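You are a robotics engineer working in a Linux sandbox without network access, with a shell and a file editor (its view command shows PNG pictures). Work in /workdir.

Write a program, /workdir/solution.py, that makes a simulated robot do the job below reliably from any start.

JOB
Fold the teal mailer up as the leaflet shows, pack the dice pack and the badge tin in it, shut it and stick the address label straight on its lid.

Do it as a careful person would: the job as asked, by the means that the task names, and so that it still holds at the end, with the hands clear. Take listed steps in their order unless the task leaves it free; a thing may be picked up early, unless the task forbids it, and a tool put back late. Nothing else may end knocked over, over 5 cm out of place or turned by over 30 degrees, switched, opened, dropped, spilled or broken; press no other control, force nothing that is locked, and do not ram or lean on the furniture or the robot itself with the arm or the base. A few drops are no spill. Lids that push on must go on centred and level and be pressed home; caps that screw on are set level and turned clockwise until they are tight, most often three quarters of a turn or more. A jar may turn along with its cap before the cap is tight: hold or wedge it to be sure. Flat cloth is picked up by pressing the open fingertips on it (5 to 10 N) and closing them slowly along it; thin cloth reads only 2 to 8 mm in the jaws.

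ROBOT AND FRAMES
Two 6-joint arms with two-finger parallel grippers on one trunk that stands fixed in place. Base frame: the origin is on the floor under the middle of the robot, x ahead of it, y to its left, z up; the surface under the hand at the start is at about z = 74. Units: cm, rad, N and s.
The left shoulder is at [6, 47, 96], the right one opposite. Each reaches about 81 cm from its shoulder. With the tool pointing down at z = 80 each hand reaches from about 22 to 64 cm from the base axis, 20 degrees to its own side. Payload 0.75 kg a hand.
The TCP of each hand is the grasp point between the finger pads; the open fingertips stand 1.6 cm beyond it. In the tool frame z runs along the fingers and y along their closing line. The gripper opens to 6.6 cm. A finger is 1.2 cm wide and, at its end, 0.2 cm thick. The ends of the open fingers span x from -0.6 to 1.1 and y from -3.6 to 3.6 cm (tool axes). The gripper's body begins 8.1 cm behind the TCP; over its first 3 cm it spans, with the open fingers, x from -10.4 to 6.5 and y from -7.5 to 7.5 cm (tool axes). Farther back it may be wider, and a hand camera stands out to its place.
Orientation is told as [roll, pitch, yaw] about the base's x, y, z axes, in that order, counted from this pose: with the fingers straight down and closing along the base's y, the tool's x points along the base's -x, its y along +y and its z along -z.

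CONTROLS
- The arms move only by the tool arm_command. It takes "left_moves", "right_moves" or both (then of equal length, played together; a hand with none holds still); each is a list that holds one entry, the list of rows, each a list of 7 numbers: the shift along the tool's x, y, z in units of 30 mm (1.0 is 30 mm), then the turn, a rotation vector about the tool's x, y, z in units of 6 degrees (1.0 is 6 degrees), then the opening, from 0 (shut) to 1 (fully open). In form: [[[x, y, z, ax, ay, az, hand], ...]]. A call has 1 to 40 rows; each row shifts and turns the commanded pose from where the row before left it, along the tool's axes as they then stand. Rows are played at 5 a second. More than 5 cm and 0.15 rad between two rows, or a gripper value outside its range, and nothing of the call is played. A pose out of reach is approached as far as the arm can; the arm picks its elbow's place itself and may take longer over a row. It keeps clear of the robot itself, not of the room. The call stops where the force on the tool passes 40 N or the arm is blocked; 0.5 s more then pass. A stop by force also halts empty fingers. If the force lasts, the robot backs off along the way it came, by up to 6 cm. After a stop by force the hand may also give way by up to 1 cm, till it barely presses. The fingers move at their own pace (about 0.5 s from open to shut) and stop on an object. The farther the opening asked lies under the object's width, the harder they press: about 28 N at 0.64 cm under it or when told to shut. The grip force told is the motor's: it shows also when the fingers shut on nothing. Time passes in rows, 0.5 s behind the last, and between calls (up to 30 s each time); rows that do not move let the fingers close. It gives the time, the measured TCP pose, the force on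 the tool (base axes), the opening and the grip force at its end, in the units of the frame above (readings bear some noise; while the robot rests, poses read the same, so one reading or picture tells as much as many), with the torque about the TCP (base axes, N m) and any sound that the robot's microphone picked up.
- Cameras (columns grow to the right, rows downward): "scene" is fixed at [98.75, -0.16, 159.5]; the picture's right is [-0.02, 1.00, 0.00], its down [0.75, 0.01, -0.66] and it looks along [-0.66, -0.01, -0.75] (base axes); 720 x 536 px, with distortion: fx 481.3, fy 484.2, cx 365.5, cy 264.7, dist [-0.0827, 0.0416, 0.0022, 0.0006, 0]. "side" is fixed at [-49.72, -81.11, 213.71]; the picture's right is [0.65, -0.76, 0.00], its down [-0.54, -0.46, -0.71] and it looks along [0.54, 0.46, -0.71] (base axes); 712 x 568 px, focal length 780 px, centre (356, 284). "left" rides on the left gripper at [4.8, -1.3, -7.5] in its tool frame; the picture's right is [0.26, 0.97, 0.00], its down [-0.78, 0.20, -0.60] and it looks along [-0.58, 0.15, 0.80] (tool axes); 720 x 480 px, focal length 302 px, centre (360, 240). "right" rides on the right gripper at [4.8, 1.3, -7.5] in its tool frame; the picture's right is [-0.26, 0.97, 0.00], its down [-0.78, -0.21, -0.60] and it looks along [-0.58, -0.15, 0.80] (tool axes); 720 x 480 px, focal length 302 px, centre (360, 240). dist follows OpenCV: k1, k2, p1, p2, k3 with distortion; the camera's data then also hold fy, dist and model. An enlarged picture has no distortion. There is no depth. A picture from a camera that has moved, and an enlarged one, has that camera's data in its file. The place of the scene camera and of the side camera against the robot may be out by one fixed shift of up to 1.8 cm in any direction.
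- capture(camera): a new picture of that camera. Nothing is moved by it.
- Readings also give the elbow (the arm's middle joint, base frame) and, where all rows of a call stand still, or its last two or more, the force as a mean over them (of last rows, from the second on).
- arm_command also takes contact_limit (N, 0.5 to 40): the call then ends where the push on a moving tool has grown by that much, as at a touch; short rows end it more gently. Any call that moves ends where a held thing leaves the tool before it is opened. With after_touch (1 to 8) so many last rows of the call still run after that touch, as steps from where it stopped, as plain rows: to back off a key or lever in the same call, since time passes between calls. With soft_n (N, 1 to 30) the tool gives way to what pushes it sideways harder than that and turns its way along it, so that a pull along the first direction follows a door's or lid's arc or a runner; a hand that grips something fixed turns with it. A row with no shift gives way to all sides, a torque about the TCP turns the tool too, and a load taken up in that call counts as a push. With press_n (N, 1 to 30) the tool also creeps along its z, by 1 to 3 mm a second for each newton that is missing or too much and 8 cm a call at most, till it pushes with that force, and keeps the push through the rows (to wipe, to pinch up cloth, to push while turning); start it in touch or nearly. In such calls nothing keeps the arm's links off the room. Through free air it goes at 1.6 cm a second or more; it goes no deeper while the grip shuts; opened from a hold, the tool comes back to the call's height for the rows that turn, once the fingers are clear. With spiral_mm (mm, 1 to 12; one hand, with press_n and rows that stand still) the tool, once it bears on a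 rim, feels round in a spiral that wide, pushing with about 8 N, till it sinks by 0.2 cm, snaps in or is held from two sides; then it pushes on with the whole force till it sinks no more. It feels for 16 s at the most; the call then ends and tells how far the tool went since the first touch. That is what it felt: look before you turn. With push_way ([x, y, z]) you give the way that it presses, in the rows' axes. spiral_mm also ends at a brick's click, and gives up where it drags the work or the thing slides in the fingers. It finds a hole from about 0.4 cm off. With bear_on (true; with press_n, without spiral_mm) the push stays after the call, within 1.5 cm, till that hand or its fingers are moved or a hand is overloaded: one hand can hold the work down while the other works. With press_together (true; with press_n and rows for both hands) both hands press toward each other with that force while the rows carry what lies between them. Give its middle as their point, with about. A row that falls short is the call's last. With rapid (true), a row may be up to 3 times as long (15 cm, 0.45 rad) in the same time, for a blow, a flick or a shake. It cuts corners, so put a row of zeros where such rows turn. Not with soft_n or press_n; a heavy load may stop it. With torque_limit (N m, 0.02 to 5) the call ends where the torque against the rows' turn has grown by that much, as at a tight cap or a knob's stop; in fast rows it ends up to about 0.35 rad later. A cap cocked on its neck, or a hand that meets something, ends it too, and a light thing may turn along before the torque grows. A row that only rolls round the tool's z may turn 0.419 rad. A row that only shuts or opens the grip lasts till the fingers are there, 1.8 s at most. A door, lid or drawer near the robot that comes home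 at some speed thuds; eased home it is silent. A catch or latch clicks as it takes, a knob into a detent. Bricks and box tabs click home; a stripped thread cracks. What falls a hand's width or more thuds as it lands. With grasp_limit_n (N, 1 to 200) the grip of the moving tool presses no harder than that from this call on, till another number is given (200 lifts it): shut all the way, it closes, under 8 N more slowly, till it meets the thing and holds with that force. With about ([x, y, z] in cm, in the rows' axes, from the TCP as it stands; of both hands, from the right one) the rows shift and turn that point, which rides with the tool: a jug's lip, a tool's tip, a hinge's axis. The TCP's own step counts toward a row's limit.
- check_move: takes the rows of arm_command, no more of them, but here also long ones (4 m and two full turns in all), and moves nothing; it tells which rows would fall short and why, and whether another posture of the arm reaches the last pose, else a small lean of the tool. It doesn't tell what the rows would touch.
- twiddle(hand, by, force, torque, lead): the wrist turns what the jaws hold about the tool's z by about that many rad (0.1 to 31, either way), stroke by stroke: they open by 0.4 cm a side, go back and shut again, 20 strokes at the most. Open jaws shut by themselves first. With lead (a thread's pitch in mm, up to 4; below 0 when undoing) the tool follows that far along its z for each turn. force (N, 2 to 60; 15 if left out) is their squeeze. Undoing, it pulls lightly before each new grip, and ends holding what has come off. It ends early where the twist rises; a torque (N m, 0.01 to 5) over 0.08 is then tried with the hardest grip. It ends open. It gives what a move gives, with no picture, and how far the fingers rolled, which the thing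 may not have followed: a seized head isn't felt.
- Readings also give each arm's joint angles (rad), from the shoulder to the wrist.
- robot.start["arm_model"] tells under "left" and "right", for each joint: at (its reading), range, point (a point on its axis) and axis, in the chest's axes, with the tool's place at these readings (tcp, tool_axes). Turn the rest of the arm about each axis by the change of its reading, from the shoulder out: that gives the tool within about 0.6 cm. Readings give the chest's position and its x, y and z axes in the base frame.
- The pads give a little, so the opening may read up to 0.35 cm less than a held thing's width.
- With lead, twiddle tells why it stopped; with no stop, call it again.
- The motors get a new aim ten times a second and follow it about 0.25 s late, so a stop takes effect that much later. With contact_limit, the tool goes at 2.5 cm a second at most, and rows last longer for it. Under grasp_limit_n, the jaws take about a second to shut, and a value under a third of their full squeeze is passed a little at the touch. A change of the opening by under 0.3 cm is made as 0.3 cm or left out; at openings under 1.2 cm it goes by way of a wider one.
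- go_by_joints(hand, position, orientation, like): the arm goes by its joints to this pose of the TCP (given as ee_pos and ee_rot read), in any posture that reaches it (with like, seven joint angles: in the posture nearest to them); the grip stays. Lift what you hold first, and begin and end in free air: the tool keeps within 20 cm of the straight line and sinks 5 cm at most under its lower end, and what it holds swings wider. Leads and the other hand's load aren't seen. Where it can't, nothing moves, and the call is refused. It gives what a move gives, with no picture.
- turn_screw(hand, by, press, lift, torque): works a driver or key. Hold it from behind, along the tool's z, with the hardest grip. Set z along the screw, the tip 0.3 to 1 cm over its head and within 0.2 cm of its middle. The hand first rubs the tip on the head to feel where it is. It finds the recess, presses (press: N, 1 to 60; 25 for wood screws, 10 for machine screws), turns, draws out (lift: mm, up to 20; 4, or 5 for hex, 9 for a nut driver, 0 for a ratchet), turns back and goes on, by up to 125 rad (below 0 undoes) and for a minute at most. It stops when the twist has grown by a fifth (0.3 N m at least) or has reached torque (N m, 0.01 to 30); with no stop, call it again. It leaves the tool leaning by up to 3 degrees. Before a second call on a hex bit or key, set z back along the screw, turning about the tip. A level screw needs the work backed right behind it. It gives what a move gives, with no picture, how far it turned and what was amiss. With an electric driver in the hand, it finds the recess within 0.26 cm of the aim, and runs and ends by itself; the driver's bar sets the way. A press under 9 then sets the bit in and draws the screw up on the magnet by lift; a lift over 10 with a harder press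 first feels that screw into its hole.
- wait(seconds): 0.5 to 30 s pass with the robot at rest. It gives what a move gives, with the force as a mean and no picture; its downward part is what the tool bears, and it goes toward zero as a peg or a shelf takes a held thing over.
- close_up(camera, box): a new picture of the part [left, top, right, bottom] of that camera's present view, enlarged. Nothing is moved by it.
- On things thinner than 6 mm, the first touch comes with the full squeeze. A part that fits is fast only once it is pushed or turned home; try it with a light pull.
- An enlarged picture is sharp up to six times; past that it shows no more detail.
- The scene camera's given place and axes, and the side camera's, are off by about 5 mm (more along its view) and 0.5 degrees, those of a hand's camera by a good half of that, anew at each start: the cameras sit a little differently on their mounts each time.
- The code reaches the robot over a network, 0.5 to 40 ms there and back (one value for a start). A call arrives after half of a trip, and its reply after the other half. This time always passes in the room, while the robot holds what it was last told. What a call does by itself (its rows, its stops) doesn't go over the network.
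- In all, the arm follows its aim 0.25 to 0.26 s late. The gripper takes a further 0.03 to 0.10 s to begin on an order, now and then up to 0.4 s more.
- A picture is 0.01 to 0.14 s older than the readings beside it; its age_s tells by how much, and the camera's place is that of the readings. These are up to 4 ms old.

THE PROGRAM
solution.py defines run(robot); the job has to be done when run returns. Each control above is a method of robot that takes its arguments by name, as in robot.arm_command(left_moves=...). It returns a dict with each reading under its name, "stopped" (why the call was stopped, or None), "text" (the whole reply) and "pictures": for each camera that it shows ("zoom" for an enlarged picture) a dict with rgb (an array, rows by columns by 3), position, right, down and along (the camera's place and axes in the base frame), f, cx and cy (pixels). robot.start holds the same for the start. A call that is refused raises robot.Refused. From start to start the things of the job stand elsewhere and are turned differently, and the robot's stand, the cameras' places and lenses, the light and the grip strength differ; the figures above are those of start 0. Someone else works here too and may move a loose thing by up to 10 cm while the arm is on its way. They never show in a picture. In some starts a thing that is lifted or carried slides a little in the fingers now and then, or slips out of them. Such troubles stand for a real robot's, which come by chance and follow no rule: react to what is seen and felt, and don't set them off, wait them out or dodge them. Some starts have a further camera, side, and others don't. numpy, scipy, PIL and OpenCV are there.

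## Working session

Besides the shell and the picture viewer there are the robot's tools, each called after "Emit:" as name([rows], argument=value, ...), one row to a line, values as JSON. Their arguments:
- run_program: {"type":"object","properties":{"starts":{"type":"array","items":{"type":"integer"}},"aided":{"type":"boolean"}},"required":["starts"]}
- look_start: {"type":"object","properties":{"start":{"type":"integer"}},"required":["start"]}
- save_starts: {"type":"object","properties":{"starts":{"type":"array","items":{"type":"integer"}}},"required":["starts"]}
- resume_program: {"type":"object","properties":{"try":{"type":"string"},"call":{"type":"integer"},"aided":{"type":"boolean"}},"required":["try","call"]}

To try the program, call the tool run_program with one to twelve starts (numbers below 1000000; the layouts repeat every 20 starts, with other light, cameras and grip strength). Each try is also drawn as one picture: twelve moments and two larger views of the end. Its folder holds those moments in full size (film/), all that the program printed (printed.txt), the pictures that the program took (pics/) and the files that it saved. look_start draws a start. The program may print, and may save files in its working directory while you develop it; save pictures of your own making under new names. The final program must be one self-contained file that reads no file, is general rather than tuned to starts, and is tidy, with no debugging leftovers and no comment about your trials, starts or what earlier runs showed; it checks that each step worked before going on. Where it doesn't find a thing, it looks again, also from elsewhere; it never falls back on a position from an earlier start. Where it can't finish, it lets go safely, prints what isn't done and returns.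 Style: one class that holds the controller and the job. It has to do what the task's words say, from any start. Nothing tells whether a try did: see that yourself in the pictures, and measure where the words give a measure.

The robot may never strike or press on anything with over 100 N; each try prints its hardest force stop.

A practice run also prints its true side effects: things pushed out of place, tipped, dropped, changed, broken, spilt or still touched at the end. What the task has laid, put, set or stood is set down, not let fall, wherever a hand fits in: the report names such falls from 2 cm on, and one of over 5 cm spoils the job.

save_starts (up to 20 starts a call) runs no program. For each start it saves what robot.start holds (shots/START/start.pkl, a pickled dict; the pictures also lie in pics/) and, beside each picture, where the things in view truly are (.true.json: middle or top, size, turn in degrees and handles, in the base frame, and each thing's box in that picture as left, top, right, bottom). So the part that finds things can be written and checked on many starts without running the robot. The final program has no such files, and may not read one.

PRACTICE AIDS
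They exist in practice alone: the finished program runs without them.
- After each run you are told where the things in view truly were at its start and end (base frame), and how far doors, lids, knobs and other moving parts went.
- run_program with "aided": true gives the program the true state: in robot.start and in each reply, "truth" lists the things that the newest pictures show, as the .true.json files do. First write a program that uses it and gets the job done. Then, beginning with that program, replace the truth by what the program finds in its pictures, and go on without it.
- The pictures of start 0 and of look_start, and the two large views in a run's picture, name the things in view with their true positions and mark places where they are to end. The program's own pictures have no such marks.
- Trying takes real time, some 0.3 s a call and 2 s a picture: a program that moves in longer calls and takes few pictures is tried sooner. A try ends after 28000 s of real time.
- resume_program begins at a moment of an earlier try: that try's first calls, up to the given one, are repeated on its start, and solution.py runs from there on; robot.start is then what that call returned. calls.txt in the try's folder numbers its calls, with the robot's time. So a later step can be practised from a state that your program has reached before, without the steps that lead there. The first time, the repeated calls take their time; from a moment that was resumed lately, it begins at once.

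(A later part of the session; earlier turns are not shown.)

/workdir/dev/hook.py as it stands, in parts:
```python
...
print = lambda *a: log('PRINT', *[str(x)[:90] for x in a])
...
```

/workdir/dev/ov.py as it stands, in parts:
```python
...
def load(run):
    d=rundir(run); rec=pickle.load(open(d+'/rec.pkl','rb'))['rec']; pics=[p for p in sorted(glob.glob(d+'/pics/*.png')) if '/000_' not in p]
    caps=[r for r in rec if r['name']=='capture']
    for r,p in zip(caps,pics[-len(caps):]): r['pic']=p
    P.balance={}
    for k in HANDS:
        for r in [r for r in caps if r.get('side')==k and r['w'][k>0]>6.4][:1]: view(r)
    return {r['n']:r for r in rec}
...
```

Emit:
run_program(starts=[55,56,57,58,63,60,61,62], aided=true)

```text
start 55: the program ran to its end; ended at 1005 s after 384 calls; force stops 0; side effects: none; picture: runs/098_start55/film.png
truly, at the start (base frame, cm): teal mailer middle [31.8, -5.1, 74.1], turned -112.0 degrees; dice pack middle [36.4, 32.5, 74.9], turned 113.0 degrees; teal mailer inside top [32.1, -5.2, 74.3], turned -112.0 degrees; badge tin middle [55.5, 29.0, 74.8], turned 66.0 degrees; address label middle [41.0, -41.6, 81.5], turned -119.0 degrees; teal mailer left inner wall middle [38.9, 12.3, 74.1], turned to 0.0 degrees (shut 90.0, open 0.0); teal mailer left wall top middle [37.7, 9.4, 74.1], turned to 0.0 degrees (shut 90.0, open 0.0); teal mailer left outer wall middle [36.4, 6.3, 74.1], turned to -0.0 degrees (shut 90.0, open 0.0); teal mailer left front ear middle [28.5, 8.6, 74.1], turned to -0.0 degrees (shut 90.0, open 0.0); teal mailer left back ear middle [43.7, 2.3, 74.1], turned to 0.0 degrees (shut 90.0, open 0.0); teal mailer right outer wall middle [27.1, -16.5, 74.1], turned to -0.0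 degrees (shut 90.0, open 0.0); teal mailer right front ear middle [19.9, -12.5, 74.1], turned to -0.0 degrees (shut 90.0, open 0.0); teal mailer front wall middle [24.1, -1.9, 74.1], turned to 0.0 degrees (shut 90.0, open 0.0); teal mailer right wall top middle [25.9, -19.5, 74.1], turned to 0.0 degrees (shut 90.0, open 0.0); teal mailer left lid wing middle [51.0, -1.8, 74.1], turned to 0.0 degrees (shut 90.0, open 0.0); teal mailer right back ear middle [35.1, -18.7, 74.1], turned to 0.0 degrees (shut 90.0, open 0.0)
truly, at the end (base frame, cm): teal mailer middle [34.7, 2.5, 74.1], turned -100.0 degrees; dice pack middle [35.4, 5.7, 75.2], turned -11.0 degrees; teal mailer inside top [35.1, 2.4, 74.3], turned -100.0 degrees; badge tin middle [34.2, -0.8, 75.1], turned -7.0 degrees; address label middle [41.0, -41.6, 81.5], turned -119.0 degrees; teal mailer right lid wing middle [41.0, -9.2, 84.5], turned to 0.8 degrees (shut 90.0, open 0.0); teal mailer left lid wing middle [44.5, 11.3, 84.5], turned to 2.1 degrees (shut 90.0, open 0.0); teal mailer left wall top middle [36.2, 11.3, 80.0], turned to 93.2 degrees (shut 90.0, open 0.0); teal mailer left front ear middle [33.2, 11.9, 77.0], turned to 89.5 degrees (shut 90.0, open 0.0); teal mailer left outer wall middle [36.3, 11.7, 77.1], turned to 89.5 degrees (shut 90.0, open 0.0); teal mailer left inner wall middle [36.2, 11.0, 77.1], turned to 86.1 degrees (shut 90.0, open 0.0); teal mailer right wall top middle [33.1, -6.4, 80.0], turned to 94.2 degrees (shut 90.0, open 0.0); teal mailer left back ear middle [39.2, 10.8, 76.9], turned to 89.5 degrees (shut 90.0, open 0.0); teal mailer right outer wall middle [33.1, -6.8, 77.1], turned to 89.6 degrees (shut 90.0, open 0.0); teal mailer right back ear middle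 [36.1, -6.9, 76.9], turned to 89.5 degrees (shut 90.0, open 0.0); teal mailer right inner wall middle [33.2, -6.1, 77.1], turned to 85.1 degrees (shut 90.0, open 0.0)
truly, parts that move: teal mailer left inner wall turns from 90 (shut) to 0 (open) degrees: 0 at the start, 0 to 111.1 on the way, 86.1 at the end; teal mailer left wall top turns from 90 (shut) to 0 (open) degrees: 0 at the start, -0.5 to 94.8 on the way, 93.2 at the end; teal mailer left outer wall turns from 90 (shut) to 0 (open) degrees: -0 at the start, -2.1 to 90.5 on the way, 89.5 at the end; teal mailer left front ear turns from 90 (shut) to 0 (open) degrees: -0 at the start, -68.9 to 157.7 on the way, 89.5 at the end; teal mailer left back ear turns from 90 (shut) to 0 (open) degrees: 0 at the start, -77.8 to 155 on the way, 89.5 at the end; teal mailer right outer wall turns from 90 (shut) to 0 (open) degrees: -0 at the start, -4.9 to 90.4 on the way, 89.6 at the end; teal mailer right front ear turns from 90 (shut) to 0 (open) degrees: -0 at the start, -68.9 to 160.1 on the way, 89.5 at the end; teal mailer front wall turns from 90 (shut) to 0 (open) degrees: 0 at the start, 0 to 160.2 on the way, 89.7 at the end

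start 56: the program ran to its end; ended at 1086 s after 383 calls; force stops 0; side effects: none; picture: runs/098_start56/film.png
truly, at the start (base frame, cm): teal mailer middle [33.5, 6.7, 74.1], turned -95.0 degrees; dice pack middle [35.8, 42.8, 74.9], turned -21.0 degrees; teal mailer inside top [33.8, 6.7, 74.3], turned -95.0 degrees; badge tin middle [61.4, 44.0, 74.8], turned -141.0 degrees; address label middle [37.2, -42.1, 81.5], turned -81.0 degrees; teal mailer left inner wall middle [35.0, 25.4, 74.1], turned to 0.0 degrees (shut 90.0, open 0.0); teal mailer left wall top middle [34.8, 22.2, 74.1], turned to 0.0 degrees (shut 90.0, open 0.0); teal mailer left outer wall middle [34.5, 18.9, 74.1], turned to -0.0 degrees (shut 90.0, open 0.0); teal mailer left front ear middle [26.2, 18.7, 74.1], turned to -0.0 degrees (shut 90.0, open 0.0); teal mailer left back ear middle [42.6, 17.3, 74.1], turned to 0.0 degrees (shut 90.0, open 0.0); teal mailer right outer wall middle [32.4, -5.6, 74.1], turned to -0.0 degrees (shut 90.0, open 0.0); teal mailer right front ear middle [24.3, -3.9, 74.1], turned to -0.0 degrees (shut 90.0, open 0.0); teal mailer right wall top middle [32.1, -8.8, 74.1], turned to 0.0 degrees (shut 90.0, open 0.0); teal mailer right inner wall middle [31.9, -12.1, 74.1], turned to 0.0 degrees (shut 90.0, open 0.0); teal mailer right back ear middle [40.7, -5.3, 74.1], turned to 0.0 degrees (shut 90.0, open 0.0); teal mailer front wall middle [25.2, 7.4, 74.1], turned to 0.0 degrees (shut 90.0, open 0.0)
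truly, at the end (base frame, cm): teal mailer middle [38.2, 2.1, 74.1], turned -92.0 degrees; dice pack middle [37.7, 5.5, 75.2], turned 179.0 degrees; teal mailer inside top [38.6, 2.1, 74.3], turned -92.0 degrees; badge tin middle [37.5, -0.8, 75.1], turned -101.0 degrees; address label middle [38.0, 0.5, 80.0], turned -92.0 degrees; teal mailer left wall top middle [38.5, 11.1, 80.0], turned to 91.7 degrees (shut 90.0, open 0.0); teal mailer left front ear middle [35.4, 11.2, 77.0], turned to 89.5 degrees (shut 90.0, open 0.0); teal mailer left outer wall middle [38.5, 11.4, 77.1], turned to 89.5 degrees (shut 90.0, open 0.0); teal mailer left inner wall middle [38.5, 10.7, 77.1], turned to 87.7 degrees (shut 90.0, open 0.0); teal mailer left lid wing middle [38.5, 9.9, 77.7], turned to 100.0 degrees (shut 90.0, open 0.0); teal mailer right wall top middle [38.0, -6.9, 80.0], turned to 93.5 degrees (shut 90.0, open 0.0); label feeder middle [42.0, -41.4, 77.7], turned -81.0 degrees; teal mailer right front ear middle [34.9, -6.9, 77.0], turned to 89.5 degrees (shut 90.0, open 0.0); teal mailer right outer wall middle [38.0, -7.3, 77.1], turned to 89.5 degrees (shut 90.0, open 0.0); teal mailer right inner wall middle [38.0, -6.6, 77.1], turned to 85.8 degrees (shut 90.0, open 0.0); teal mailer right lid wing middle [38.1, -5.7, 77.7], turned to 100.2 degrees (shut 90.0, open 0.0)
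truly, parts that move: teal mailer left inner wall turns from 90 (shut) to 0 (open) degrees: 0 at the start, -0.1 to 110.9 on the way, 87.7 at the end; teal mailer left wall top turns from 90 (shut) to 0 (open) degrees: 0 at the start, -0.4 to 93.9 on the way, 91.7 at the end; teal mailer left outer wall turns from 90 (shut) to 0 (open) degrees: -0 at the start, -0 to 90.5 on the way, 89.5 at the end; teal mailer left front ear turns from 90 (shut) to 0 (open) degrees: -0 at the start, -66.8 to 158.8 on the way, 89.5 at the end; teal mailer left back ear turns from 90 (shut) to 0 (open) degrees: 0 at the start, -71.7 to 152.9 on the way, 89.5 at the end; teal mailer right outer wall turns from 90 (shut) to 0 (open) degrees: -0 at the start, -3.5 to 90.4 on the way, 89.5 at the end; teal mailer right front ear turns from 90 (shut) to 0 (open) degrees: -0 at the start, -66.8 to 165.8 on the way, 89.5 at the end; teal mailer right wall top turns from 90 (shut) to 0 (open) degrees: 0 at the start, -0.6 to 99 on the way, 93.5 at the end

start 57: the program ran to its end; ended at 1157 s after 408 calls; force stops 0; side effects: none; picture: runs/098_start57/film.png
truly, at the start (base frame, cm): teal mailer middle [27.7, -2.0, 74.1], turned -76.0 degrees; dice pack middle [38.9, 36.6, 74.9], turned 100.0 degrees; teal mailer inside top [28.1, -1.9, 74.3], turned -76.0 degrees; badge tin middle [62.2, 31.9, 74.8], turned 169.0 degrees; address label middle [45.2, -48.6, 81.5], turned -107.0 degrees; teal mailer left back ear middle [33.0, 11.0, 74.1], turned to 0.0 degrees (shut 90.0, open 0.0); teal mailer left lid wing middle [41.4, 12.0, 74.1], turned to 0.0 degrees (shut 90.0, open 0.0); teal mailer left outer wall middle [24.8, 10.0, 74.1], turned to -0.0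 degrees (shut 90.0, open 0.0); teal mailer left wall top middle [24.0, 13.2, 74.1], turned to 0.0 degrees (shut 90.0, open 0.0); teal mailer left inner wall middle [23.3, 16.3, 74.1], turned to 0.0 degrees (shut 90.0, open 0.0); teal mailer back wall middle [35.9, 0.0, 74.1], turned to -0.0 degrees (shut 90.0, open 0.0); teal mailer right outer wall middle [30.7, -13.9, 74.1], turned to -0.0 degrees (shut 90.0, open 0.0); teal mailer right wall top middle [31.4, -17.1, 74.1], turned to 0.0 degrees (shut 90.0, open 0.0); teal mailer lid middle [43.8, 2.0, 74.1], turned to -0.0 degrees (shut 90.0, open 0.0); teal mailer right back ear middle [38.4, -11.1, 74.1], turned to 0.0 degrees (shut 90.0, open 0.0); teal mailer right inner wall middle [32.2, -20.2, 74.1], turned to 0.0 degrees (shut 90.0, open 0.0)
truly, at the end (base frame, cm): teal mailer middle [38.0, 1.6, 74.1], turned -93.0 degrees; dice pack middle [37.5, 5.1, 75.2], turned -3.0 degrees; teal mailer inside top [38.4, 1.6, 74.3], turned -93.0 degrees; badge tin middle [37.5, -1.2, 75.1], turned -151.0 degrees; address label middle [37.6, 0.0, 80.0], turned -93.0 degrees; teal mailer left wall top middle [38.4, 10.6, 80.0], turned to 93.0 degrees (shut 90.0, open 0.0); teal mailer left front ear middle [35.4, 10.8, 77.0], turned to 89.5 degrees (shut 90.0, open 0.0); teal mailer left outer wall middle [38.4, 10.9, 77.1], turned to 89.5 degrees (shut 90.0, open 0.0); teal mailer right wall top middle [37.6, -7.4, 80.0], turned to 93.4 degrees (shut 90.0, open 0.0); teal mailer left inner wall middle [38.4, 10.2, 77.1], turned to 86.3 degrees (shut 90.0, open 0.0); teal mailer left lid wing middle [38.5, 9.4, 77.7], turned to 100.0 degrees (shut 90.0, open 0.0); teal mailer left back ear middle [41.4, 10.5,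 76.9], turned to 89.5 degrees (shut 90.0, open 0.0); teal mailer right front ear middle [34.5, -7.3, 77.0], turned to 89.5 degrees (shut 90.0, open 0.0); teal mailer right outer wall middle [37.6, -7.7, 77.1], turned to 89.5 degrees (shut 90.0, open 0.0); teal mailer right inner wall middle [37.6, -7.0, 77.1], turned to 85.9 degrees (shut 90.0, open 0.0); teal mailer right lid wing middle [37.7, -6.3, 77.7], turned to 98.5 degrees (shut 90.0, open 0.0)
truly, parts that move: teal mailer left back ear turns from 90 (shut) to 0 (open) degrees: 0 at the start, -75 to 142.8 on the way, 89.5 at the end; teal mailer left lid wing turns from 90 (shut) to 0 (open) degrees: 0 at the start, -3.1 to 172 on the way, 100 at the end; teal mailer left outer wall turns from 90 (shut) to 0 (open) degrees: -0 at the start, -0 to 90.4 on the way, 89.5 at the end; teal mailer left wall top turns from 90 (shut) to 0 (open) degrees: 0 at the start, -0.7 to 94.8 on the way, 93 at the end; teal mailer left inner wall turns from 90 (shut) to 0 (open) degrees: 0 at the start, -0.3 to 110.7 on the way, 86.3 at the end; teal mailer back wall turns from 90 (shut) to 0 (open) degrees: -0 at the start, -0.1 to 161.6 on the way, 91 at the end; teal mailer right outer wall turns from 90 (shut) to 0 (open) degrees: -0 at the start, -3 to 90.5 on the way, 89.5 at the end; teal mailer right wall top turns from 90 (shut) to 0 (open) degrees: 0 at the start, -0.7 to 98.8 on the way, 93.4 at the end

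start 58: the program ran to its end; ended at 741 s after 296 calls; force stops 0; side effects: none; picture: runs/098_start58/film.png
truly, at the start (base frame, cm): teal mailer middle [31.9, -10.8, 74.1], turned -100.0 degrees; dice pack middle [51.4, 22.6, 74.9], turned 133.0 degrees; teal mailer inside top [32.3, -10.9, 74.3], turned -100.0 degrees; badge tin middle [57.1, 33.7, 74.8], turned -117.0 degrees; address label middle [44.9, -55.4, 81.5], turned -116.0 degrees; teal mailer left inner wall middle [35.3, 7.7, 74.1], turned to 0.0 degrees (shut 90.0, open 0.0); teal mailer left wall top middle [34.8, 4.5, 74.1], turned to 0.0 degrees (shut 90.0, open 0.0); teal mailer left outer wall middle [34.2, 1.3, 74.1], turned to -0.0 degrees (shut 90.0, open 0.0); teal mailer left front ear middle [25.9, 1.9, 74.1], turned to -0.0 degrees (shut 90.0, open 0.0); teal mailer left back ear middle [42.1, -1.1, 74.1], turned to 0.0 degrees (shut 90.0, open 0.0); teal mailer left lid wing middle [50.1, -3.6, 74.1], turned to 0.0 degrees (shut 90.0, open 0.0); teal mailer front wall middle [23.8, -9.3, 74.1], turned to 0.0 degrees (shut 90.0, open 0.0); teal mailer right back ear middle [38.0, -23.5, 74.1], turned to 0.0 degrees (shut 90.0, open 0.0); teal mailer back wall middle [40.2, -12.3, 74.1], turned to -0.0 degrees (shut 90.0, open 0.0); teal mailer right outer wall middle [29.7, -22.9, 74.1], turned to -0.0 degrees (shut 90.0, open 0.0); teal mailer right wall top middle [29.1, -26.1, 74.1], turned to 0.0 degrees (shut 90.0, open 0.0)
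truly, at the end (base frame, cm): teal mailer middle [38.0, 9.2, 74.2], turned -89.0 degrees; dice pack middle [25.0, 29.9, 74.9], turned 43.0 degrees; teal mailer inside top [38.4, 9.2, 74.3], turned -89.0 degrees; badge tin middle [57.1, 33.7, 74.8], turned -117.0 degrees; address label middle [44.9, -55.4, 81.5], turned -116.0 degrees; teal mailer left lid wing middle [43.3, 19.7, 85.3], turned to 2.0 degrees (shut 90.0, open 0.0); teal mailer tuck flap middle [43.8, 9.3, 93.1], turned to 0.1 degrees (shut 90.0, open 0.0); teal mailer left wall top middle [37.8, 18.2, 80.0], turned to 92.3 degrees (shut 90.0, open 0.0); teal mailer left front ear middle [34.7, 18.2, 77.0], turned to 89.5 degrees (shut 90.0, open 0.0); teal mailer left outer wall middle [37.8, 18.6, 77.1], turned to 89.5 degrees (shut 90.0, open 0.0); teal mailer left inner wall middle [37.8, 17.9, 77.1], turned to 87.0 degrees (shut 90.0, open 0.0); teal mailer lid middle [43.6, 9.3, 85.3], turned to 0.0 degrees (shut 90.0, open 0.0); teal mailer left back ear middle [40.9, 18.3, 77.0], turned to 89.5 degrees (shut 90.0, open 0.0); teal mailer front wall middle [32.5, 9.1, 77.1], turned to 89.2 degrees (shut 90.0, open 0.0); lead plug middle [41.4, 38.6, 74.7], turned -90.0 degrees; motor lead middle [29.1, 42.2, 74.3]
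truly, parts that move: teal mailer left inner wall turns from 90 (shut) to 0 (open) degrees: 0 at the start, -1.9 to 109.3 on the way, 87 at the end; teal mailer left wall top turns from 90 (shut) to 0 (open) degrees: 0 at the start, -0.6 to 95 on the way, 92.3 at the end; teal mailer left outer wall turns from 90 (shut) to 0 (open) degrees: -0 at the start, -0.1 to 90.4 on the way, 89.5 at the end; teal mailer left front ear turns from 90 (shut) to 0 (open) degrees: -0 at the start, -68.7 to 158.4 on the way, 89.5 at the end; teal mailer left back ear turns from 90 (shut) to 0 (open) degrees: 0 at the start, -75.5 to 152.1 on the way, 89.5 at the end; teal mailer left lid wing turns from 90 (shut) to 0 (open) degrees: 0 at the start, -5.7 to 38.1 on the way, 2 at the end; teal mailer front wall turns from 90 (shut) to 0 (open) degrees: 0 at the start, 0 to 159.9 on the way, 89.2 at the end; teal mailer right back ear turns from 90 (shut) to 0 (open) degrees: 0 at the start, -75.5 to 155.7 on the way, 88.5 at the end

start 63: the program ran to its end; ended at 882 s after 341 calls; force stops 2, the hardest at 40 N; side effects: none; picture: runs/098_start63/film.png
truly, at the start (base frame, cm): teal mailer middle [28.5, 1.1, 74.1], turned -72.0 degrees; dice pack middle [57.3, 46.5, 74.9], turned -69.0 degrees; teal mailer inside top [28.9, 1.2, 74.3], turned -72.0 degrees; badge tin middle [42.8, 43.5, 74.8], turned -7.0 degrees; address label middle [38.6, -39.0, 81.5], turned -59.0 degrees; teal mailer left lid wing middle [41.0, 16.1, 74.1], turned to 0.0 degrees (shut 90.0, open 0.0); teal mailer left back ear middle [32.8, 14.5, 74.1], turned to 0.0 degrees (shut 90.0, open 0.0); teal mailer right outer wall middle [32.4, -10.6, 74.1], turned to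 -0.0 degrees (shut 90.0, open 0.0); teal mailer front wall middle [20.6, -1.5, 74.1], turned to 0.0 degrees (shut 90.0, open 0.0); teal mailer right front ear middle [24.3, -12.3, 74.1], turned to -0.0 degrees (shut 90.0, open 0.0); teal mailer right wall top middle [33.4, -13.7, 74.1], turned to 0.0 degrees (shut 90.0, open 0.0); teal mailer left inner wall middle [22.6, 19.0, 74.1], turned to 0.0 degrees (shut 90.0, open 0.0); teal mailer back wall middle [36.5, 3.7, 74.1], turned to -0.0 degrees (shut 90.0, open 0.0); teal mailer right back ear middle [39.9, -7.1, 74.1], turned to 0.0 degrees (shut 90.0, open 0.0); teal mailer left wall top middle [23.6, 15.9, 74.1], turned to 0.0 degrees (shut 90.0, open 0.0); teal mailer right inner wall middle [34.4, -16.8, 74.1], turned to 0.0 degrees (shut 90.0, open 0.0)
truly, at the end (base frame, cm): teal mailer middle [36.7, 1.8, 74.1], turned -92.0 degrees; dice pack middle [36.6, 5.2, 75.2], turned -1.0 degrees; teal mailer inside top [37.1, 1.8, 74.3], turned -92.0 degrees; badge tin middle [36.7, -1.5, 75.1], turned -86.0 degrees; address label middle [38.6, -39.0, 81.5], turned -59.0 degrees; teal mailer right lid wing middle [44.6, -8.8, 84.6], turned to 0.2 degrees (shut 90.0, open 0.0); teal mailer tuck flap middle [48.8, 1.5, 91.3], turned to -0.5 degrees (shut 90.0, open 0.0); teal mailer lid middle [44.9, 1.6, 84.6], turned to -29.8 degrees (shut 90.0, open 0.0); teal mailer right wall top middle [36.5, -7.2, 80.0], turned to 93.6 degrees (shut 90.0, open 0.0); teal mailer left lid wing middle [45.1, 11.9, 84.7], turned to 2.3 degrees (shut 90.0, open 0.0); teal mailer left wall top middle [37.0, 10.8, 80.0], turned to 93.4 degrees (shut 90.0, open 0.0); teal mailer right back ear middle [39.5, -7.3, 77.0], turned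 to 89.5 degrees (shut 90.0, open 0.0); teal mailer right outer wall middle [36.5, -7.5, 77.1], turned to 89.5 degrees (shut 90.0, open 0.0); teal mailer right inner wall middle [36.5, -6.8, 77.1], turned to 85.7 degrees (shut 90.0, open 0.0); teal mailer left outer wall middle [37.0, 11.2, 77.1], turned to 89.5 degrees (shut 90.0, open 0.0); teal mailer left inner wall middle [37.0, 10.4, 77.1], turned to 85.9 degrees (shut 90.0, open 0.0)
truly, parts that move: teal mailer left lid wing turns from 90 (shut) to 0 (open) degrees: 0 at the start, -4.1 to 39.8 on the way, 2.3 at the end; teal mailer left back ear turns from 90 (shut) to 0 (open) degrees: 0 at the start, -78.8 to 146.2 on the way, 89.5 at the end; teal mailer right outer wall turns from 90 (shut) to 0 (open) degrees: -0 at the start, -3.3 to 90.4 on the way, 89.5 at the end; teal mailer front wall turns from 90 (shut) to 0 (open) degrees: 0 at the start, 0 to 160.5 on the way, 89.7 at the end; teal mailer right front ear turns from 90 (shut) to 0 (open) degrees: -0 at the start, -70.5 to 165.9 on the way, 89.5 at the end; teal mailer right wall top turns from 90 (shut) to 0 (open) degrees: 0 at the start, -0.8 to 99 on the way, 93.6 at the end; teal mailer left inner wall turns from 90 (shut) to 0 (open) degrees: 0 at the start, 0 to 111.2 on the way, 85.9 at the end; teal mailer back wall turns from 90 (shut) to 0 (open) degrees: -0 at the start, -0.1 to 163 on the way, 89.3 at the end

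start 60: the program ran to its end; ended at 1135 s after 404 calls; force stops 0; side effects: none; picture: runs/098_start60/film.png
truly, at the start (base frame, cm): teal mailer middle [31.5, -7.6, 74.1], turned -61.0 degrees; dice pack middle [35.1, 44.7, 74.9], turned 44.0 degrees; teal mailer inside top [31.9, -7.5, 74.3], turned -61.0 degrees; badge tin middle [57.7, 34.7, 74.8], turned 121.0 degrees; address label middle [46.2, -41.4, 81.5], turned -126.0 degrees; teal mailer left lid wing middle [41.0, 9.4, 74.1], turned to 0.0 degrees (shut 90.0, open 0.0); teal mailer right outer wall middle [37.5, -18.4, 74.1], turned to -0.0 degrees (shut 90.0, open 0.0); teal mailer right front ear middle [29.8, -21.6, 74.1], turned to -0.0 degrees (shut 90.0, open 0.0); teal mailer front wall middle [24.2, -11.7, 74.1], turned to 0.0 degrees (shut 90.0, open 0.0); teal mailer right wall top middle [39.1, -21.3, 74.1], turned to 0.0 degrees (shut 90.0, open 0.0); teal mailer left back ear middle [33.2, 6.3, 74.1], turned to 0.0 degrees (shut 90.0, open 0.0); teal mailer right back ear middle [44.2, -13.6, 74.1], turned to 0.0 degrees (shut 90.0, open 0.0); teal mailer back wall middle [38.8, -3.6, 74.1], turned to -0.0 degrees (shut 90.0, open 0.0); teal mailer right inner wall middle [40.6, -24.1, 74.1], turned to 0.0 degrees (shut 90.0, open 0.0); teal mailer left inner wall middle [22.4, 8.8, 74.1], turned to 0.0 degrees (shut 90.0, open 0.0); teal mailer left wall top middle [24.0, 6.0, 74.1], turned to 0.0 degrees (shut 90.0, open 0.0)
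truly, at the end (base frame, cm): teal mailer middle [37.7, 2.1, 74.1], turned -93.0 degrees; dice pack middle [37.3, 5.5, 75.2], turned 177.0 degrees; teal mailer inside top [38.1, 2.0, 74.3], turned -93.0 degrees; badge tin middle [37.5, -0.8, 75.1], turned 159.0 degrees; address label middle [37.5, 0.0, 80.0], turned -94.0 degrees; teal mailer left wall top middle [38.2, 11.1, 80.0], turned to 90.6 degrees (shut 90.0, open 0.0); teal mailer left front ear middle [35.2, 11.2, 77.0], turned to 89.5 degrees (shut 90.0, open 0.0); teal mailer left outer wall middle [38.2, 11.4, 77.1], turned to 89.5 degrees (shut 90.0, open 0.0); teal mailer left inner wall middle [38.2, 10.7, 77.1], turned to 88.7 degrees (shut 90.0, open 0.0); teal mailer left lid wing middle [38.3, 9.9, 77.7], turned to 100.0 degrees (shut 90.0, open 0.0); teal mailer right wall top middle [37.2, -6.9, 80.0], turned to 93.2 degrees (shut 90.0, open 0.0); teal mailer left back ear middle [41.2, 10.9, 76.9], turned to 89.5 degrees (shut 90.0, open 0.0); teal mailer right outer wall middle [37.2, -7.3, 77.1], turned to 89.5 degrees (shut 90.0, open 0.0); teal mailer right front ear middle [34.1, -6.8, 77.0], turned to 89.5 degrees (shut 90.0, open 0.0); teal mailer right inner wall middle [37.2, -6.6, 77.1], turned to 86.1 degrees (shut 90.0, open 0.0); teal mailer right lid wing middle [37.4, -5.8, 77.7], turned to 100.0 degrees (shut 90.0, open 0.0)
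truly, parts that move: teal mailer left lid wing turns from 90 (shut) to 0 (open) degrees: 0 at the start, -4.9 to 172 on the way, 100 at the end; teal mailer right outer wall turns from 90 (shut) to 0 (open) degrees: -0 at the start, -4.3 to 90.4 on the way, 89.5 at the end; teal mailer right front ear turns from 90 (shut) to 0 (open) degrees: -0 at the start, -58.8 to 160.8 on the way, 89.5 at the end; teal mailer front wall turns from 90 (shut) to 0 (open) degrees: 0 at the start, 0 to 156.9 on the way, 89.4 at the end; teal mailer right wall top turns from 90 (shut) to 0 (open) degrees: 0 at the start, -0.7 to 99.1 on the way, 93.2 at the end; teal mailer left back ear turns from 90 (shut) to 0 (open) degrees: 0 at the start, -76.5 to 150.3 on the way, 89.5 at the end; teal mailer right back ear turns from 90 (shut) to 0 (open) degrees: 0 at the start, -76.5 to 157.5 on the way, 89.5 at the end; teal mailer back wall turns from 90 (shut) to 0 (open) degrees: -0 at the start, -0.1 to 162.1 on the way, 91 at the end

start 61: the program ran to its end; ended at 1200 s after 442 calls; force stops 0; side effects: none; picture: runs/098_start61/film.png
truly, at the start (base frame, cm): teal mailer middle [33.0, -3.9, 74.1], turned -124.0 degrees; dice pack middle [53.3, 37.1, 74.9], turned 18.0 degrees; teal mailer inside top [33.4, -4.1, 74.3], turned -124.0 degrees; badge tin middle [53.7, 27.9, 74.8], turned 176.0 degrees; address label middle [40.4, -47.1, 81.5], turned -75.0 degrees; teal mailer left front ear middle [32.5, 10.1, 74.1], turned to -0.0 degrees (shut 90.0, open 0.0); teal mailer left wall top middle [41.7, 9.0, 74.1], turned to 0.0 degrees (shut 90.0, open 0.0); teal mailer left outer wall middle [39.9, 6.3, 74.1], turned to -0.0 degrees (shut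 90.0, open 0.0); teal mailer left inner wall middle [43.5, 11.7, 74.1], turned to 0.0 degrees (shut 90.0, open 0.0); teal mailer right back ear middle [33.6, -17.9, 74.1], turned to 0.0 degrees (shut 90.0, open 0.0); teal mailer right outer wall middle [26.2, -14.2, 74.1], turned to -0.0 degrees (shut 90.0, open 0.0); teal mailer right wall top middle [24.4, -16.9, 74.1], turned to 0.0 degrees (shut 90.0, open 0.0); teal mailer front wall middle [26.1, 0.7, 74.1], turned to 0.0 degrees (shut 90.0, open 0.0); teal mailer right inner wall middle [22.6, -19.6, 74.1], turned to 0.0 degrees (shut 90.0, open 0.0); teal mailer back wall middle [40.0, -8.6, 74.1], turned to -0.0 degrees (shut 90.0, open 0.0); teal mailer right lid wing middle [41.1, -21.7, 74.1], turned to 0.0 degrees (shut 90.0, open 0.0)
truly, at the end (base frame, cm): teal mailer middle [38.1, 2.0, 74.1], turned -95.0 degrees; dice pack middle [37.8, 5.4, 75.2], turned -4.0 degrees; teal mailer inside top [38.5, 2.0, 74.3], turned -95.0 degrees; badge tin middle [37.4, -0.9, 75.1], turned -76.0 degrees; address label middle [37.7, 0.4, 80.0], turned -94.0 degrees; teal mailer left wall top middle [38.8, 11.0, 80.0], turned to 92.7 degrees (shut 90.0, open 0.0); teal mailer left front ear middle [35.8, 11.2, 77.0], turned to 89.5 degrees (shut 90.0, open 0.0); teal mailer right wall top middle [37.4, -7.0, 80.0], turned to 93.7 degrees (shut 90.0, open 0.0); teal mailer left outer wall middle [38.8, 11.3, 77.1], turned to 89.5 degrees (shut 90.0, open 0.0); teal mailer left inner wall middle [38.8, 10.6, 77.1], turned to 86.6 degrees (shut 90.0, open 0.0); teal mailer left lid wing middle [38.8, 9.8, 77.7], turned to 100.0 degrees (shut 90.0, open 0.0); teal mailer left back ear middle [41.8, 10.8, 76.9],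 turned to 89.5 degrees (shut 90.0, open 0.0); teal mailer right outer wall middle [37.4, -7.3, 77.1], turned to 89.6 degrees (shut 90.0, open 0.0); teal mailer right inner wall middle [37.4, -6.6, 77.1], turned to 85.6 degrees (shut 90.0, open 0.0); teal mailer right lid wing middle [37.6, -5.8, 77.7], turned to 100.1 degrees (shut 90.0, open 0.0); teal mailer right back ear middle [40.4, -7.2, 76.9], turned to 89.5 degrees (shut 90.0, open 0.0)
truly, parts that move: teal mailer left front ear turns from 90 (shut) to 0 (open) degrees: -0 at the start, -67.2 to 155.4 on the way, 89.5 at the end; teal mailer left wall top turns from 90 (shut) to 0 (open) degrees: 0 at the start, -0.5 to 94.7 on the way, 92.7 at the end; teal mailer left outer wall turns from 90 (shut) to 0 (open) degrees: -0 at the start, -0.1 to 90.4 on the way, 89.5 at the end; teal mailer left inner wall turns from 90 (shut) to 0 (open) degrees: 0 at the start, -0.2 to 110.4 on the way, 86.6 at the end; teal mailer right back ear turns from 90 (shut) to 0 (open) degrees: 0 at the start, -76 to 145.1 on the way, 89.5 at the end; teal mailer right outer wall turns from 90 (shut) to 0 (open) degrees: -0 at the start, -3.4 to 90.4 on the way, 89.6 at the end; teal mailer right wall top turns from 90 (shut) to 0 (open) degrees: 0 at the start, -0.6 to 99 on the way, 93.7 at the end; teal mailer front wall turns from 90 (shut) to 0 (open) degrees: 0 at the start, 0 to 159.9 on the way, 89.4 at the end

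start 62: the program ran to its end; ended at 1089 s after 382 calls; force stops 0; side effects: none; picture: runs/098_start62/film.png
truly, at the start (base frame, cm): teal mailer middle [25.8, 1.8, 74.1], turned -92.0 degrees; dice pack middle [52.6, 45.3, 74.9], turned 52.0 degrees; teal mailer inside top [26.2, 1.8, 74.3], turned -92.0 degrees; badge tin middle [37.6, 32.7, 74.8], turned 99.0 degrees; address label middle [46.3, -43.8, 81.5], turned -101.0 degrees; teal mailer right back ear middle [33.6, -9.9, 74.1], turned to 0.0 degrees (shut 90.0, open 0.0); teal mailer right lid wing middle [42.0, -9.1, 74.1], turned to 0.0 degrees (shut 90.0, open 0.0); teal mailer right outer wall middle [25.3, -10.5, 74.1], turned to -0.0 degrees (shut 90.0, open 0.0); teal mailer right wall top middle [25.2, -13.8, 74.1], turned to 0.0 degrees (shut 90.0, open 0.0); teal mailer back wall middle [34.1, 1.5, 74.1], turned to -0.0 degrees (shut 90.0, open 0.0); teal mailer right inner wall middle [25.1, -17.0, 74.1], turned to 0.0 degrees (shut 90.0, open 0.0); teal mailer lid middle [42.3, 1.2, 74.1], turned to -0.0 degrees (shut 90.0, open 0.0); teal mailer left back ear middle [34.3, 12.9, 74.1], turned to 0.0 degrees (shut 90.0, open 0.0); teal mailer right front ear middle [17.2, -9.3, 74.1], turned to -0.0 degrees (shut 90.0, open 0.0); teal mailer left lid wing middle [42.7, 11.6, 74.1], turned to 0.0 degrees (shut 90.0, open 0.0); teal mailer left inner wall middle [26.4, 20.6, 74.1], turned to 0.0 degrees (shut 90.0, open 0.0)
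truly, at the end (base frame, cm): teal mailer middle [38.4, 1.8, 74.1], turned -93.0 degrees; dice pack middle [38.1, 5.2, 75.2], turned -2.0 degrees; badge tin middle [38.1, -1.2, 75.1], turned 18.0 degrees; address label middle [38.7, 0.0, 80.0], turned -93.0 degrees; teal mailer left wall top middle [38.9, 10.8, 80.0], turned to 92.2 degrees (shut 90.0, open 0.0); teal mailer left front ear middle [35.8, 10.9, 77.0], turned to 89.5 degrees (shut 90.0, open 0.0); teal mailer left outer wall middle [38.9, 11.1, 77.1], turned to 89.5 degrees (shut 90.0, open 0.0); teal mailer right wall top middle [38.0, -7.2, 80.0], turned to 93.1 degrees (shut 90.0, open 0.0); teal mailer left inner wall middle [38.9, 10.4, 77.1], turned to 87.2 degrees (shut 90.0, open 0.0); teal mailer left lid wing middle [38.9, 9.6, 77.7], turned to 99.7 degrees (shut 90.0, open 0.0); teal mailer left back ear middle [41.8, 10.6, 76.9], turned to 89.5 degrees (shut 90.0, open 0.0); teal mailer right outer wall middle [38.0, -7.6, 77.1], turned to 89.5 degrees (shut 90.0, open 0.0); teal mailer right inner wall middle [38.0, -6.8, 77.1], turned to 86.2 degrees (shut 90.0, open 0.0); teal mailer right lid wing middle [38.1, -6.0, 77.7], turned to 100.2 degrees (shut 90.0, open 0.0); teal mailer lid middle [38.5, 1.8, 79.8], turned to 91.5 degrees (shut 90.0, open 0.0); teal mailer front wall middle [33.0, 2.0, 77.1], turned to 89.4 degrees (shut 90.0, open 0.0)
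truly, parts that move: teal mailer right back ear turns from 90 (shut) to 0 (open) degrees: 0 at the start, -76.5 to 143 on the way, 89.5 at the end; teal mailer right lid wing turns from 90 (shut) to 0 (open) degrees: 0 at the start, 0 to 172 on the way, 100.2 at the end; teal mailer right outer wall turns from 90 (shut) to 0 (open) degrees: -0 at the start, -3.9 to 90.4 on the way, 89.5 at the end; teal mailer right wall top turns from 90 (shut) to 0 (open) degrees: 0 at the start, -0.6 to 99.1 on the way, 93.1 at the end; teal mailer back wall turns from 90 (shut) to 0 (open) degrees: -0 at the start, -0.1 to 162.1 on the way, 91 at the end; teal mailer right inner wall turns from 90 (shut) to 0 (open) degrees: 0 at the start, 0 to 109.8 on the way, 86.2 at the end; teal mailer lid turns from 90 (shut) to 0 (open) degrees: -0 at the start, -5.5 to 91.5 on the way, 91.5 at the end; teal mailer left back ear turns from 90 (shut) to 0 (open) degrees: 0 at the start, -76.5 to 143.4 on the way, 89.5 at the end
```

```bash
cd /workdir; dev/s 98 | cut -c1-220; for s in 55 58 63; do echo "--- $s"; tail -32 runs/098_start$s/log.txt | cut -c1-150; done
```

```text
098_start55 FAIL 0:1 1:1 2:3 3:3 4:3 5:2 6:3 7:1 8:2 9:4 10:1 11:2 12:4 END 384 t 1004.6 []
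      [12] the right hand cannot reach [ 5.2 13.8 23.2]
      [12] the right hand cannot reach [ 5.2 13.7 23.3]
      [12] Not done: folding the wings shutting the lid sticking the label on (the card does not st
098_start56 OK 0:1 1:0 2:2 3:3 4:3 5:2 6:3 7:1 8:2 9:4 10:1 11:2 12:2 13:2 14:2 END 383 t 1086.2 ['377 label off [-0.2 0.1] -0.5 true [-0.2 0.2 -0.1 0.0]']
098_start57 OK 0:1 1:0 2:2 3:4 4:3 5:2 6:3 7:1 8:2 9:4 10:1 11:2 12:2 13:2 14:2 END 408 t 1157.4 ['402 label off [-0.1 0] -0.5 true [-0.2 0 -0.1 0.0]']
098_start58 FAIL 0:1 1:1 2:3 3:3 4:3 5:2 6:3 7:1 8:2 9:6 END 296 t 740.5 []
      [9] Not done: raising the right wall locking the right wall packing folding the wings shut
098_start60 OK 0:1 1:0 2:3 3:3 4:3 5:2 6:4 7:1 8:2 9:4 10:1 11:2 12:2 13:2 14:2 END 404 t 1135.2 ['398 label off [0.2 -0.1] -1.0 true [0.3 0.2 -0.1 -1.0]']
098_start61 OK 0:1 1:1 2:3 3:3 4:3 5:2 6:3 7:1 8:2 9:4 10:1 11:3 12:2 13:2 14:2 END 442 t 1199.6 ['436 label off [0 0] -0.3 true [-0.2 0.0 -0.1 1.0]']
098_start62 OK 0:1 1:0 2:2 3:3 4:3 5:2 6:3 7:1 8:2 9:4 10:1 11:2 12:2 13:2 14:2 END 382 t 1089.4 ['376 label off [0.1 0.3] -0.6 true [0 0.7 -0.1 0.0]']
098_start63 FAIL 0:1 1:0 2:2 3:3 4:3 5:2 6:3 7:1 8:2 9:4 10:1 11:2 12:2 END 340 t 881.9 []
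      [12] the right hand cannot reach [ 5.2 14.1 23. ]
      [12] the right hand cannot reach [ 5.2 14.1 23.1]
      [12] the right hand cannot reach [ 5.2 13.9 23.2]
      [12] 332 STOP ght hand):  40 N jump<park<withdraw
      [12] 340 STOP ght hand):  40 N jump<park<withdraw
--- 55
== 7 locking the left wall @222 t=551 cpu=64
230 CLICK roll_side<lock_side<_run_code
237 leave [0 -0.1 -0.2] 270 88 4 | bw 85/88 lbe 83/90 low 91/90 lwt 93/93 liw 93/86
== 8 folding the right ears @239 t=616 cpu=69
244 fold_ears_in [0.2 0.2 -0.2] 248 97 7 | lbe 90/90 rbe -47/-40
255 fold_ears [0 0.1 -0.4] 262 95 6 | l -19/-26 rfe 91/91 rbe 90/91
== 9 raising the right wall @255 t=660 cpu=75
262 pry_side [0.1 0.2 -0.4] 266 96 6 | row 10/12
269 leave [0.2 0.2 -0.9] 284 94 5 | row 49/90
272 fold_side [0 0.0 -0.3] 191 95 5 | fw 87/90
280 leave [0.1 0.1 -0.8] 262 92 7 | row 46/50 rwt 44/40
== 10 locking the right wall @280 t=718 cpu=80
285 CLICK roll_side<lock_side<_run_code
292 leave [0.1 0.1 -0.2] 249 86 7 | rfe 84/90 rbe 83/90 row 91/90 rwt 93/94 riw 93/85
== 11 packing @294 t=775 cpu=84
296   tin met 0.97 [0.4 0.1 0.0]
299   tin met 1.00 [0.1 -0.1 0.0]
307   tin met 0.93 [-0.2 0.2 0.0]
311 look_inside [0.1 0.0 0.2] 450 94 9 | l -26/-27 rfe 90/90 rbe 90/90
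313   pack met 0.98 [0.2 -0.1 -0.5]
316   pack met 1.00 [0 0 -0.6]
324   pack met 0.94 [-0.1 0.0 -0.3]
328 look_inside [0.1 0 -0.2] 444 95 13 |
== 12 folding the wings @328 t=845 cpu=86
PRINT Trying again: the right hand cannot reach [ 5.2 13.8 23.2]
341 fold_wings [0.1 0 -0.6] 455 95 14 | l -26/-27 llw 1/2
PRINT Trying again: the right hand cannot reach [ 5.2 13.7 23.3]
354 fold_wings [0.0 -0.1 -0.2] 454 95 13 | l -25/-27 llw 1/2
366 leave [0.0 0.0 0] 384 81 13 | l -28/-40 tf 0/9 llw -4/2
378 leave [-0.1 -0.1 -0.1] 409 85 13 | l -28/-42 llw -3/2
PRINT Not done: folding the wings shutting the lid sticking the label on (the card does not st
END 384 t 1004.6
--- 58
89 cal agree 0.89 edges [214 197 117 110 169 168 130 134] box [32.9 1.4 -90.1] gauge [0.3 0.1 -0.1]
92 calibrate [0 0.1 0] 483 97 3 |
== 3 folding the back wall @92 t=183 cpu=30
116 raise_back [0.0 0.1 -0.3] 345 96 2 | bw 66/48 l 1/1 lbe -1/0 rbe -1/0
126 drag [0.0 0.0 0.4] 356 94 1 | bw 62/48 l 0/1 lbe -1/0 rbe -2/0
139 set_back [0.0 0 0.1] 409 95 3 | bw 95/95 l 1/1 lbe -41/-37 rbe -41/-37
== 4 folding the front wall @139 t=322 cpu=43
148 drag [0.0 0.0 0.3] 389 95 3 | bw 88/95
164 raise_front [0 0.1 0.5] 355 94 4 | fw 17/16 bw 88/89 lfe 21/20
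178 set_front [0.1 0.0 0.0] 492 98 6 | fw 92/93 lfe -33/-33 rfe -26/-33
== 5 folding the left ears @178 t=442 cpu=51
183 fold_ears_in [0 -0.1 0.7] 226 79 6 | rbe -35/-37
194 fold_ears [0.0 -0.2 0.7] 228 93 3 | bw 82/84 lfe 88/90 lbe 85/86
== 6 raising the left wall @194 t=491 cpu=57
201 pry_side [-0.1 -0.1 -0.3] 241 97 3 | low 11/12
208 leave [0.1 -0.2 0.6] 250 89 5 | low 48/48
216 leave [0.0 -0.2 0.7] 270 92 4 | low 45/48 lwt 50/45
== 7 locking the left wall @216 t=545 cpu=61
223 CLICK roll_side<lock_side<_run_code
230 leave [-0.1 -0.1 -0.5] 250 90 4 | bw 88/88 lfe 83/90 low 90/90 lwt 93/94 liw 94/86
== 8 folding the right ears @232 t=608 cpu=65
237 fold_ears_in [0 0.2 0.7] 246 95 8 | lfe 90/90 rbe -43/-37
248 fold_ears [0 0.1 0.1] 261 96 7 | rfe 95/91 rbe 91/88
== 9 raising the right wall @248 t=652 cpu=71
255 pry_side [-0.1 0.1 0.3] 265 97 7 | row -2/-0
262 pry_side [-0.2 0.0 0.2] 256 96 7 | row -2/-1
269 pry_side [-0.2 0.1 0.4] 257 95 8 | row -2/-1
276 pry_side [-0.2 0.1 0.2] 260 96 6 | row -2/-1
283 pry_side [-0.1 0.1 0.2] 260 95 7 | row -2/-1
290 pry_side [0 0.1 0.3] 258 95 8 | row -2/-2
PRINT Not done: raising the right wall locking the right wall packing folding the wings shut
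END 296 t 740.5
--- 63
199 CLICK roll_side<lock_side<_run_code
206 leave [-0.1 -0.2 -0.6] 250 91 5 | bw 85/88 lbe 82/90 low 91/90 lwt 93/93 liw 93/86
== 8 folding the right ears @208 t=557 cpu=66
213 fold_ears_in [0.1 0.2 -0.4] 237 95 9 | lbe 90/90
224 fold_ears [0.0 0.1 -0.2] 285 97 8 | rfe 93/95 rbe 80/79
== 9 raising the right wall @224 t=601 cpu=72
231 pry_side [0.1 0.1 -0.3] 277 97 9 | row 11/11
238 leave [0.1 0.2 0.1] 293 95 9 | l -20/-30 rbe 84/90 row 49/90
241 fold_side [0 0.0 0.1] 190 88 7 | l -28/-30
249 leave [0 0.1 -0.4] 282 93 9 | rbe 84/85 row 46/49 rwt 44/41
== 10 locking the right wall @249 t=659 cpu=76
254 CLICK roll_side<lock_side<_run_code
261 leave [-0.1 -0.1 -0.5] 258 89 8 | rfe 94/90 row 92/90 rwt 93/94 riw 93/86
== 11 packing @263 t=715 cpu=80
265   tin met 0.96 [0.5 0 0.0]
268   tin met 0.99 [0.2 -0.1 0.0]
276   tin met 0.96 [-0.2 -0.1 0.0]
280 look_inside [0.1 -0.1 0.2] 420 96 12 | rbe 90/90
282   pack met 0.95 [0.5 -0.1 -0.1]
285   pack met 0.99 [0.3 -0.2 -0.3]
294   pack met 0.96 [-0.1 -0.1 -0.4]
298 look_inside [0 -0.1 0.4] 422 96 15 |
== 12 folding the wings @298 t=796 cpu=83
PRINT Trying again: the right hand cannot reach [ 5.2 14.1 23. ]
311 fold_wings [0.1 0.0 0.6] 434 95 13 | l -27/-30 llw 2/2
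PRINT Trying again: the right hand cannot reach [ 5.2 14.1 23.1]
324 fold_wings [0.2 0 0.6] 431 95 13 | l -26/-30 llw 2/2
PRINT Trying again: the right hand cannot reach [ 5.2 13.9 23.2]
332 STOP ght hand): the force on the tool passed its limit at 40 N (the r jump<park<withdraw
PRINT Not done: folding the wings shutting the lid sticking the label on (the arm stopped: out
340 STOP ght hand): the force on the tool passed its limit at 40 N (the r jump<park<withdraw
END 340 t 881.9
```

```bash
cd /workdir
python3 - <<'E'
import pickle,glob
for r in sorted(glob.glob('runs/098_*'))+sorted(glob.glob('runs/086_*')):
    d=pickle.load(open(r+'/rec.pkl','rb'))
    out=[]
    for k in range(4,14):
        m=d['marks'].get(k)
        if m: out.append('%d:%.0f/%.0f,%.0f'%(k,m['folds']['lid'],m['TF'].get('lid',99),m['TF'].get('back',99)))
    print(r[5:],*out)
E
dev/rd 098_start58 249 262 R | cut -c1-170; dev/rd 098_start58 249 255 L | cut -c1-170
```

```text
098_start55 4:-23/-61,93 5:-27/-29,87 6:-25/-30,81 7:-22/-30,81 8:-26/-30,88 9:-19/-26,89 10:-24/-27,89 11:-21/-27,90 12:-26/-27,90
098_start56 4:2/1,94 5:2/-0,86 6:2/0,79 7:2/0,79 8:2/0,88 9:2/0,89 10:2/0,88 11:2/0,89 12:2/0,89 13:0/1,90
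098_start57 4:3/3,96 5:3/2,89 6:3/2,81 7:3/2,81 8:3/2,88 9:3/2,89 10:3/2,88 11:3/2,89 12:3/2,89 13:3/3,90
098_start58 4:1/1,95 5:1/-0,89 6:1/0,84 7:1/0,84 8:1/0,88 9:1/0,89
098_start60 4:2/2,96 5:2/0,88 6:2/0,80 7:2/0,80 8:2/0,88 9:2/0,89 10:2/0,89 11:2/-0,89 12:2/-0,89 13:-1/-0,90
098_start61 4:2/2,96 5:2/0,89 6:2/0,83 7:2/0,83 8:2/0,88 9:2/0,89 10:2/0,89 11:2/-0,89 12:2/-0,89 13:2/1,90
098_start62 4:1/2,96 5:1/0,89 6:1/0,84 7:1/0,83 8:1/0,88 9:1/0,89 10:1/0,89 11:1/0,89 12:1/0,89 13:1/1,90
098_start63 4:-24/-59,95 5:-26/-29,89 6:-23/-29,83 7:-25/-29,83 8:-26/-30,88 9:-22/-30,89 10:-26/-30,88 11:-24/-30,89 12:-27/-30,89
086_start43 4:8/12,96 5:8/9,88 6:14/10,87 7:12/8,79
086_start48 4:5/4,95 5:4/3,90 6:4/3,81 7:4/3,81 8:4/3,88 9:4/3,89 10:4/3,89 11:4/3,89 12:4/3,89 13:0/4,90
086_start49 4:3/2,96 5:3/0,89 6:3/0,82 7:3/0,82 8:3/-0,88 9:3/-0,89 10:3/-0,89 11:3/-0,89 12:3/-0,89 13:1/1,90
086_start50 4:2/1,96 5:2/-0,88 6:2/-0,82 7:2/-0,82 8:2/-0,88 9:2/-0,89 10:2/-0,89 11:2/-0,89 12:2/-0,89 13:2/2,90
086_start51 4:2/2,96 5:2/-0,89 6:2/-0,82 7:2/-0,82 8:2/-0,88 9:2/-0,89 10:2/-0,89 11:2/-0,89 12:2/-0,89 13:1/1,90
086_start52 4:3/2,96 5:3/1,89 6:3/1,82 7:3/1,82 8:3/1,88 9:3/1,89 10:3/1,89 11:3/1,89 12:3/1,89 13:1/2,90
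086_start53 4:2/3,94 5:2/-0,87 6:2/-0,80 7:2/-0,80 8:2/-0,88 9:2/-0,88 10:2/-0,89 11:2/0,89 12:2/0,89 13:-0/1,90
086_start54 4:3/2,96 5:3/0,89 6:3/-0,85 7:3/-0,85 8:3/0,88 9:3/0,89 10:3/0,89 11:3/0,89 12:3/0,89 13:-1/1,90
249 swing 659 | R w4.59 F -9 -7 1 @ 23.2 -0.1 7.4 e 0.1 -0.1 0.4
250 pry 661 | R w4.69 F -10 -15 4 @ 21.8 -0.3 0.2 e 0.1 -0.3 0.1
251 pry 662 | R w4.65 F 1 -4 9 @ 21.8 -0.5 -0.2 e 0.1 -0.5 -0.2
252 pry 666 | R w4.59 F 1 1 5 @ 23.1 -0.2 5.4 e 0.0 -0.2 0.4
253 swing 668 | R w6.60 F 9 10 -3 @ 14.9 -7.7 16.3 e 0.2 -0.1 0.3
256 swing 671 | R w4.59 F -9 -8 0 @ 23.3 -0.1 7.3 e 0.2 -0.1 0.3
257 pry 673 | R w4.59 F -7 -7 4 @ 20.6 -1.1 0.4 e -1.0 -1.1 0.3
258 pry 674 | R w4.55 F -5 -6 8 @ 20.7 -1.1 0.1 e -0.9 -1.1 0.1
259 pry 678 | R w4.59 F 2 2 4 @ 23.3 -0.1 5.4 e 0.2 -0.1 0.4
260 swing 680 | R w6.60 F 10 10 -4 @ 14.9 -7.8 16.2 e 0.1 -0.2 0.2
249 swing 659 | L w0.82 F 1 -1 5 @ -8.9 -1.4 3.5 e -0.1 -0.7 -0.3
250 pry 661 | L w0.82 F -0 1 6 @ -9.0 -1.3 3.5 e -0.2 -0.6 -0.3
251 pry 662 | L w0.82 F 0 0 6 @ -9.0 -1.3 3.5 e -0.2 -0.6 -0.3
252 pry 666 | L w0.86 F 0 1 5 @ -9.0 -1.3 3.5 e -0.2 -0.6 -0.3
253 swing 668 | L w0.86 F 1 1 6 @ -9.0 -1.3 3.5 e -0.2 -0.6 -0.3
```

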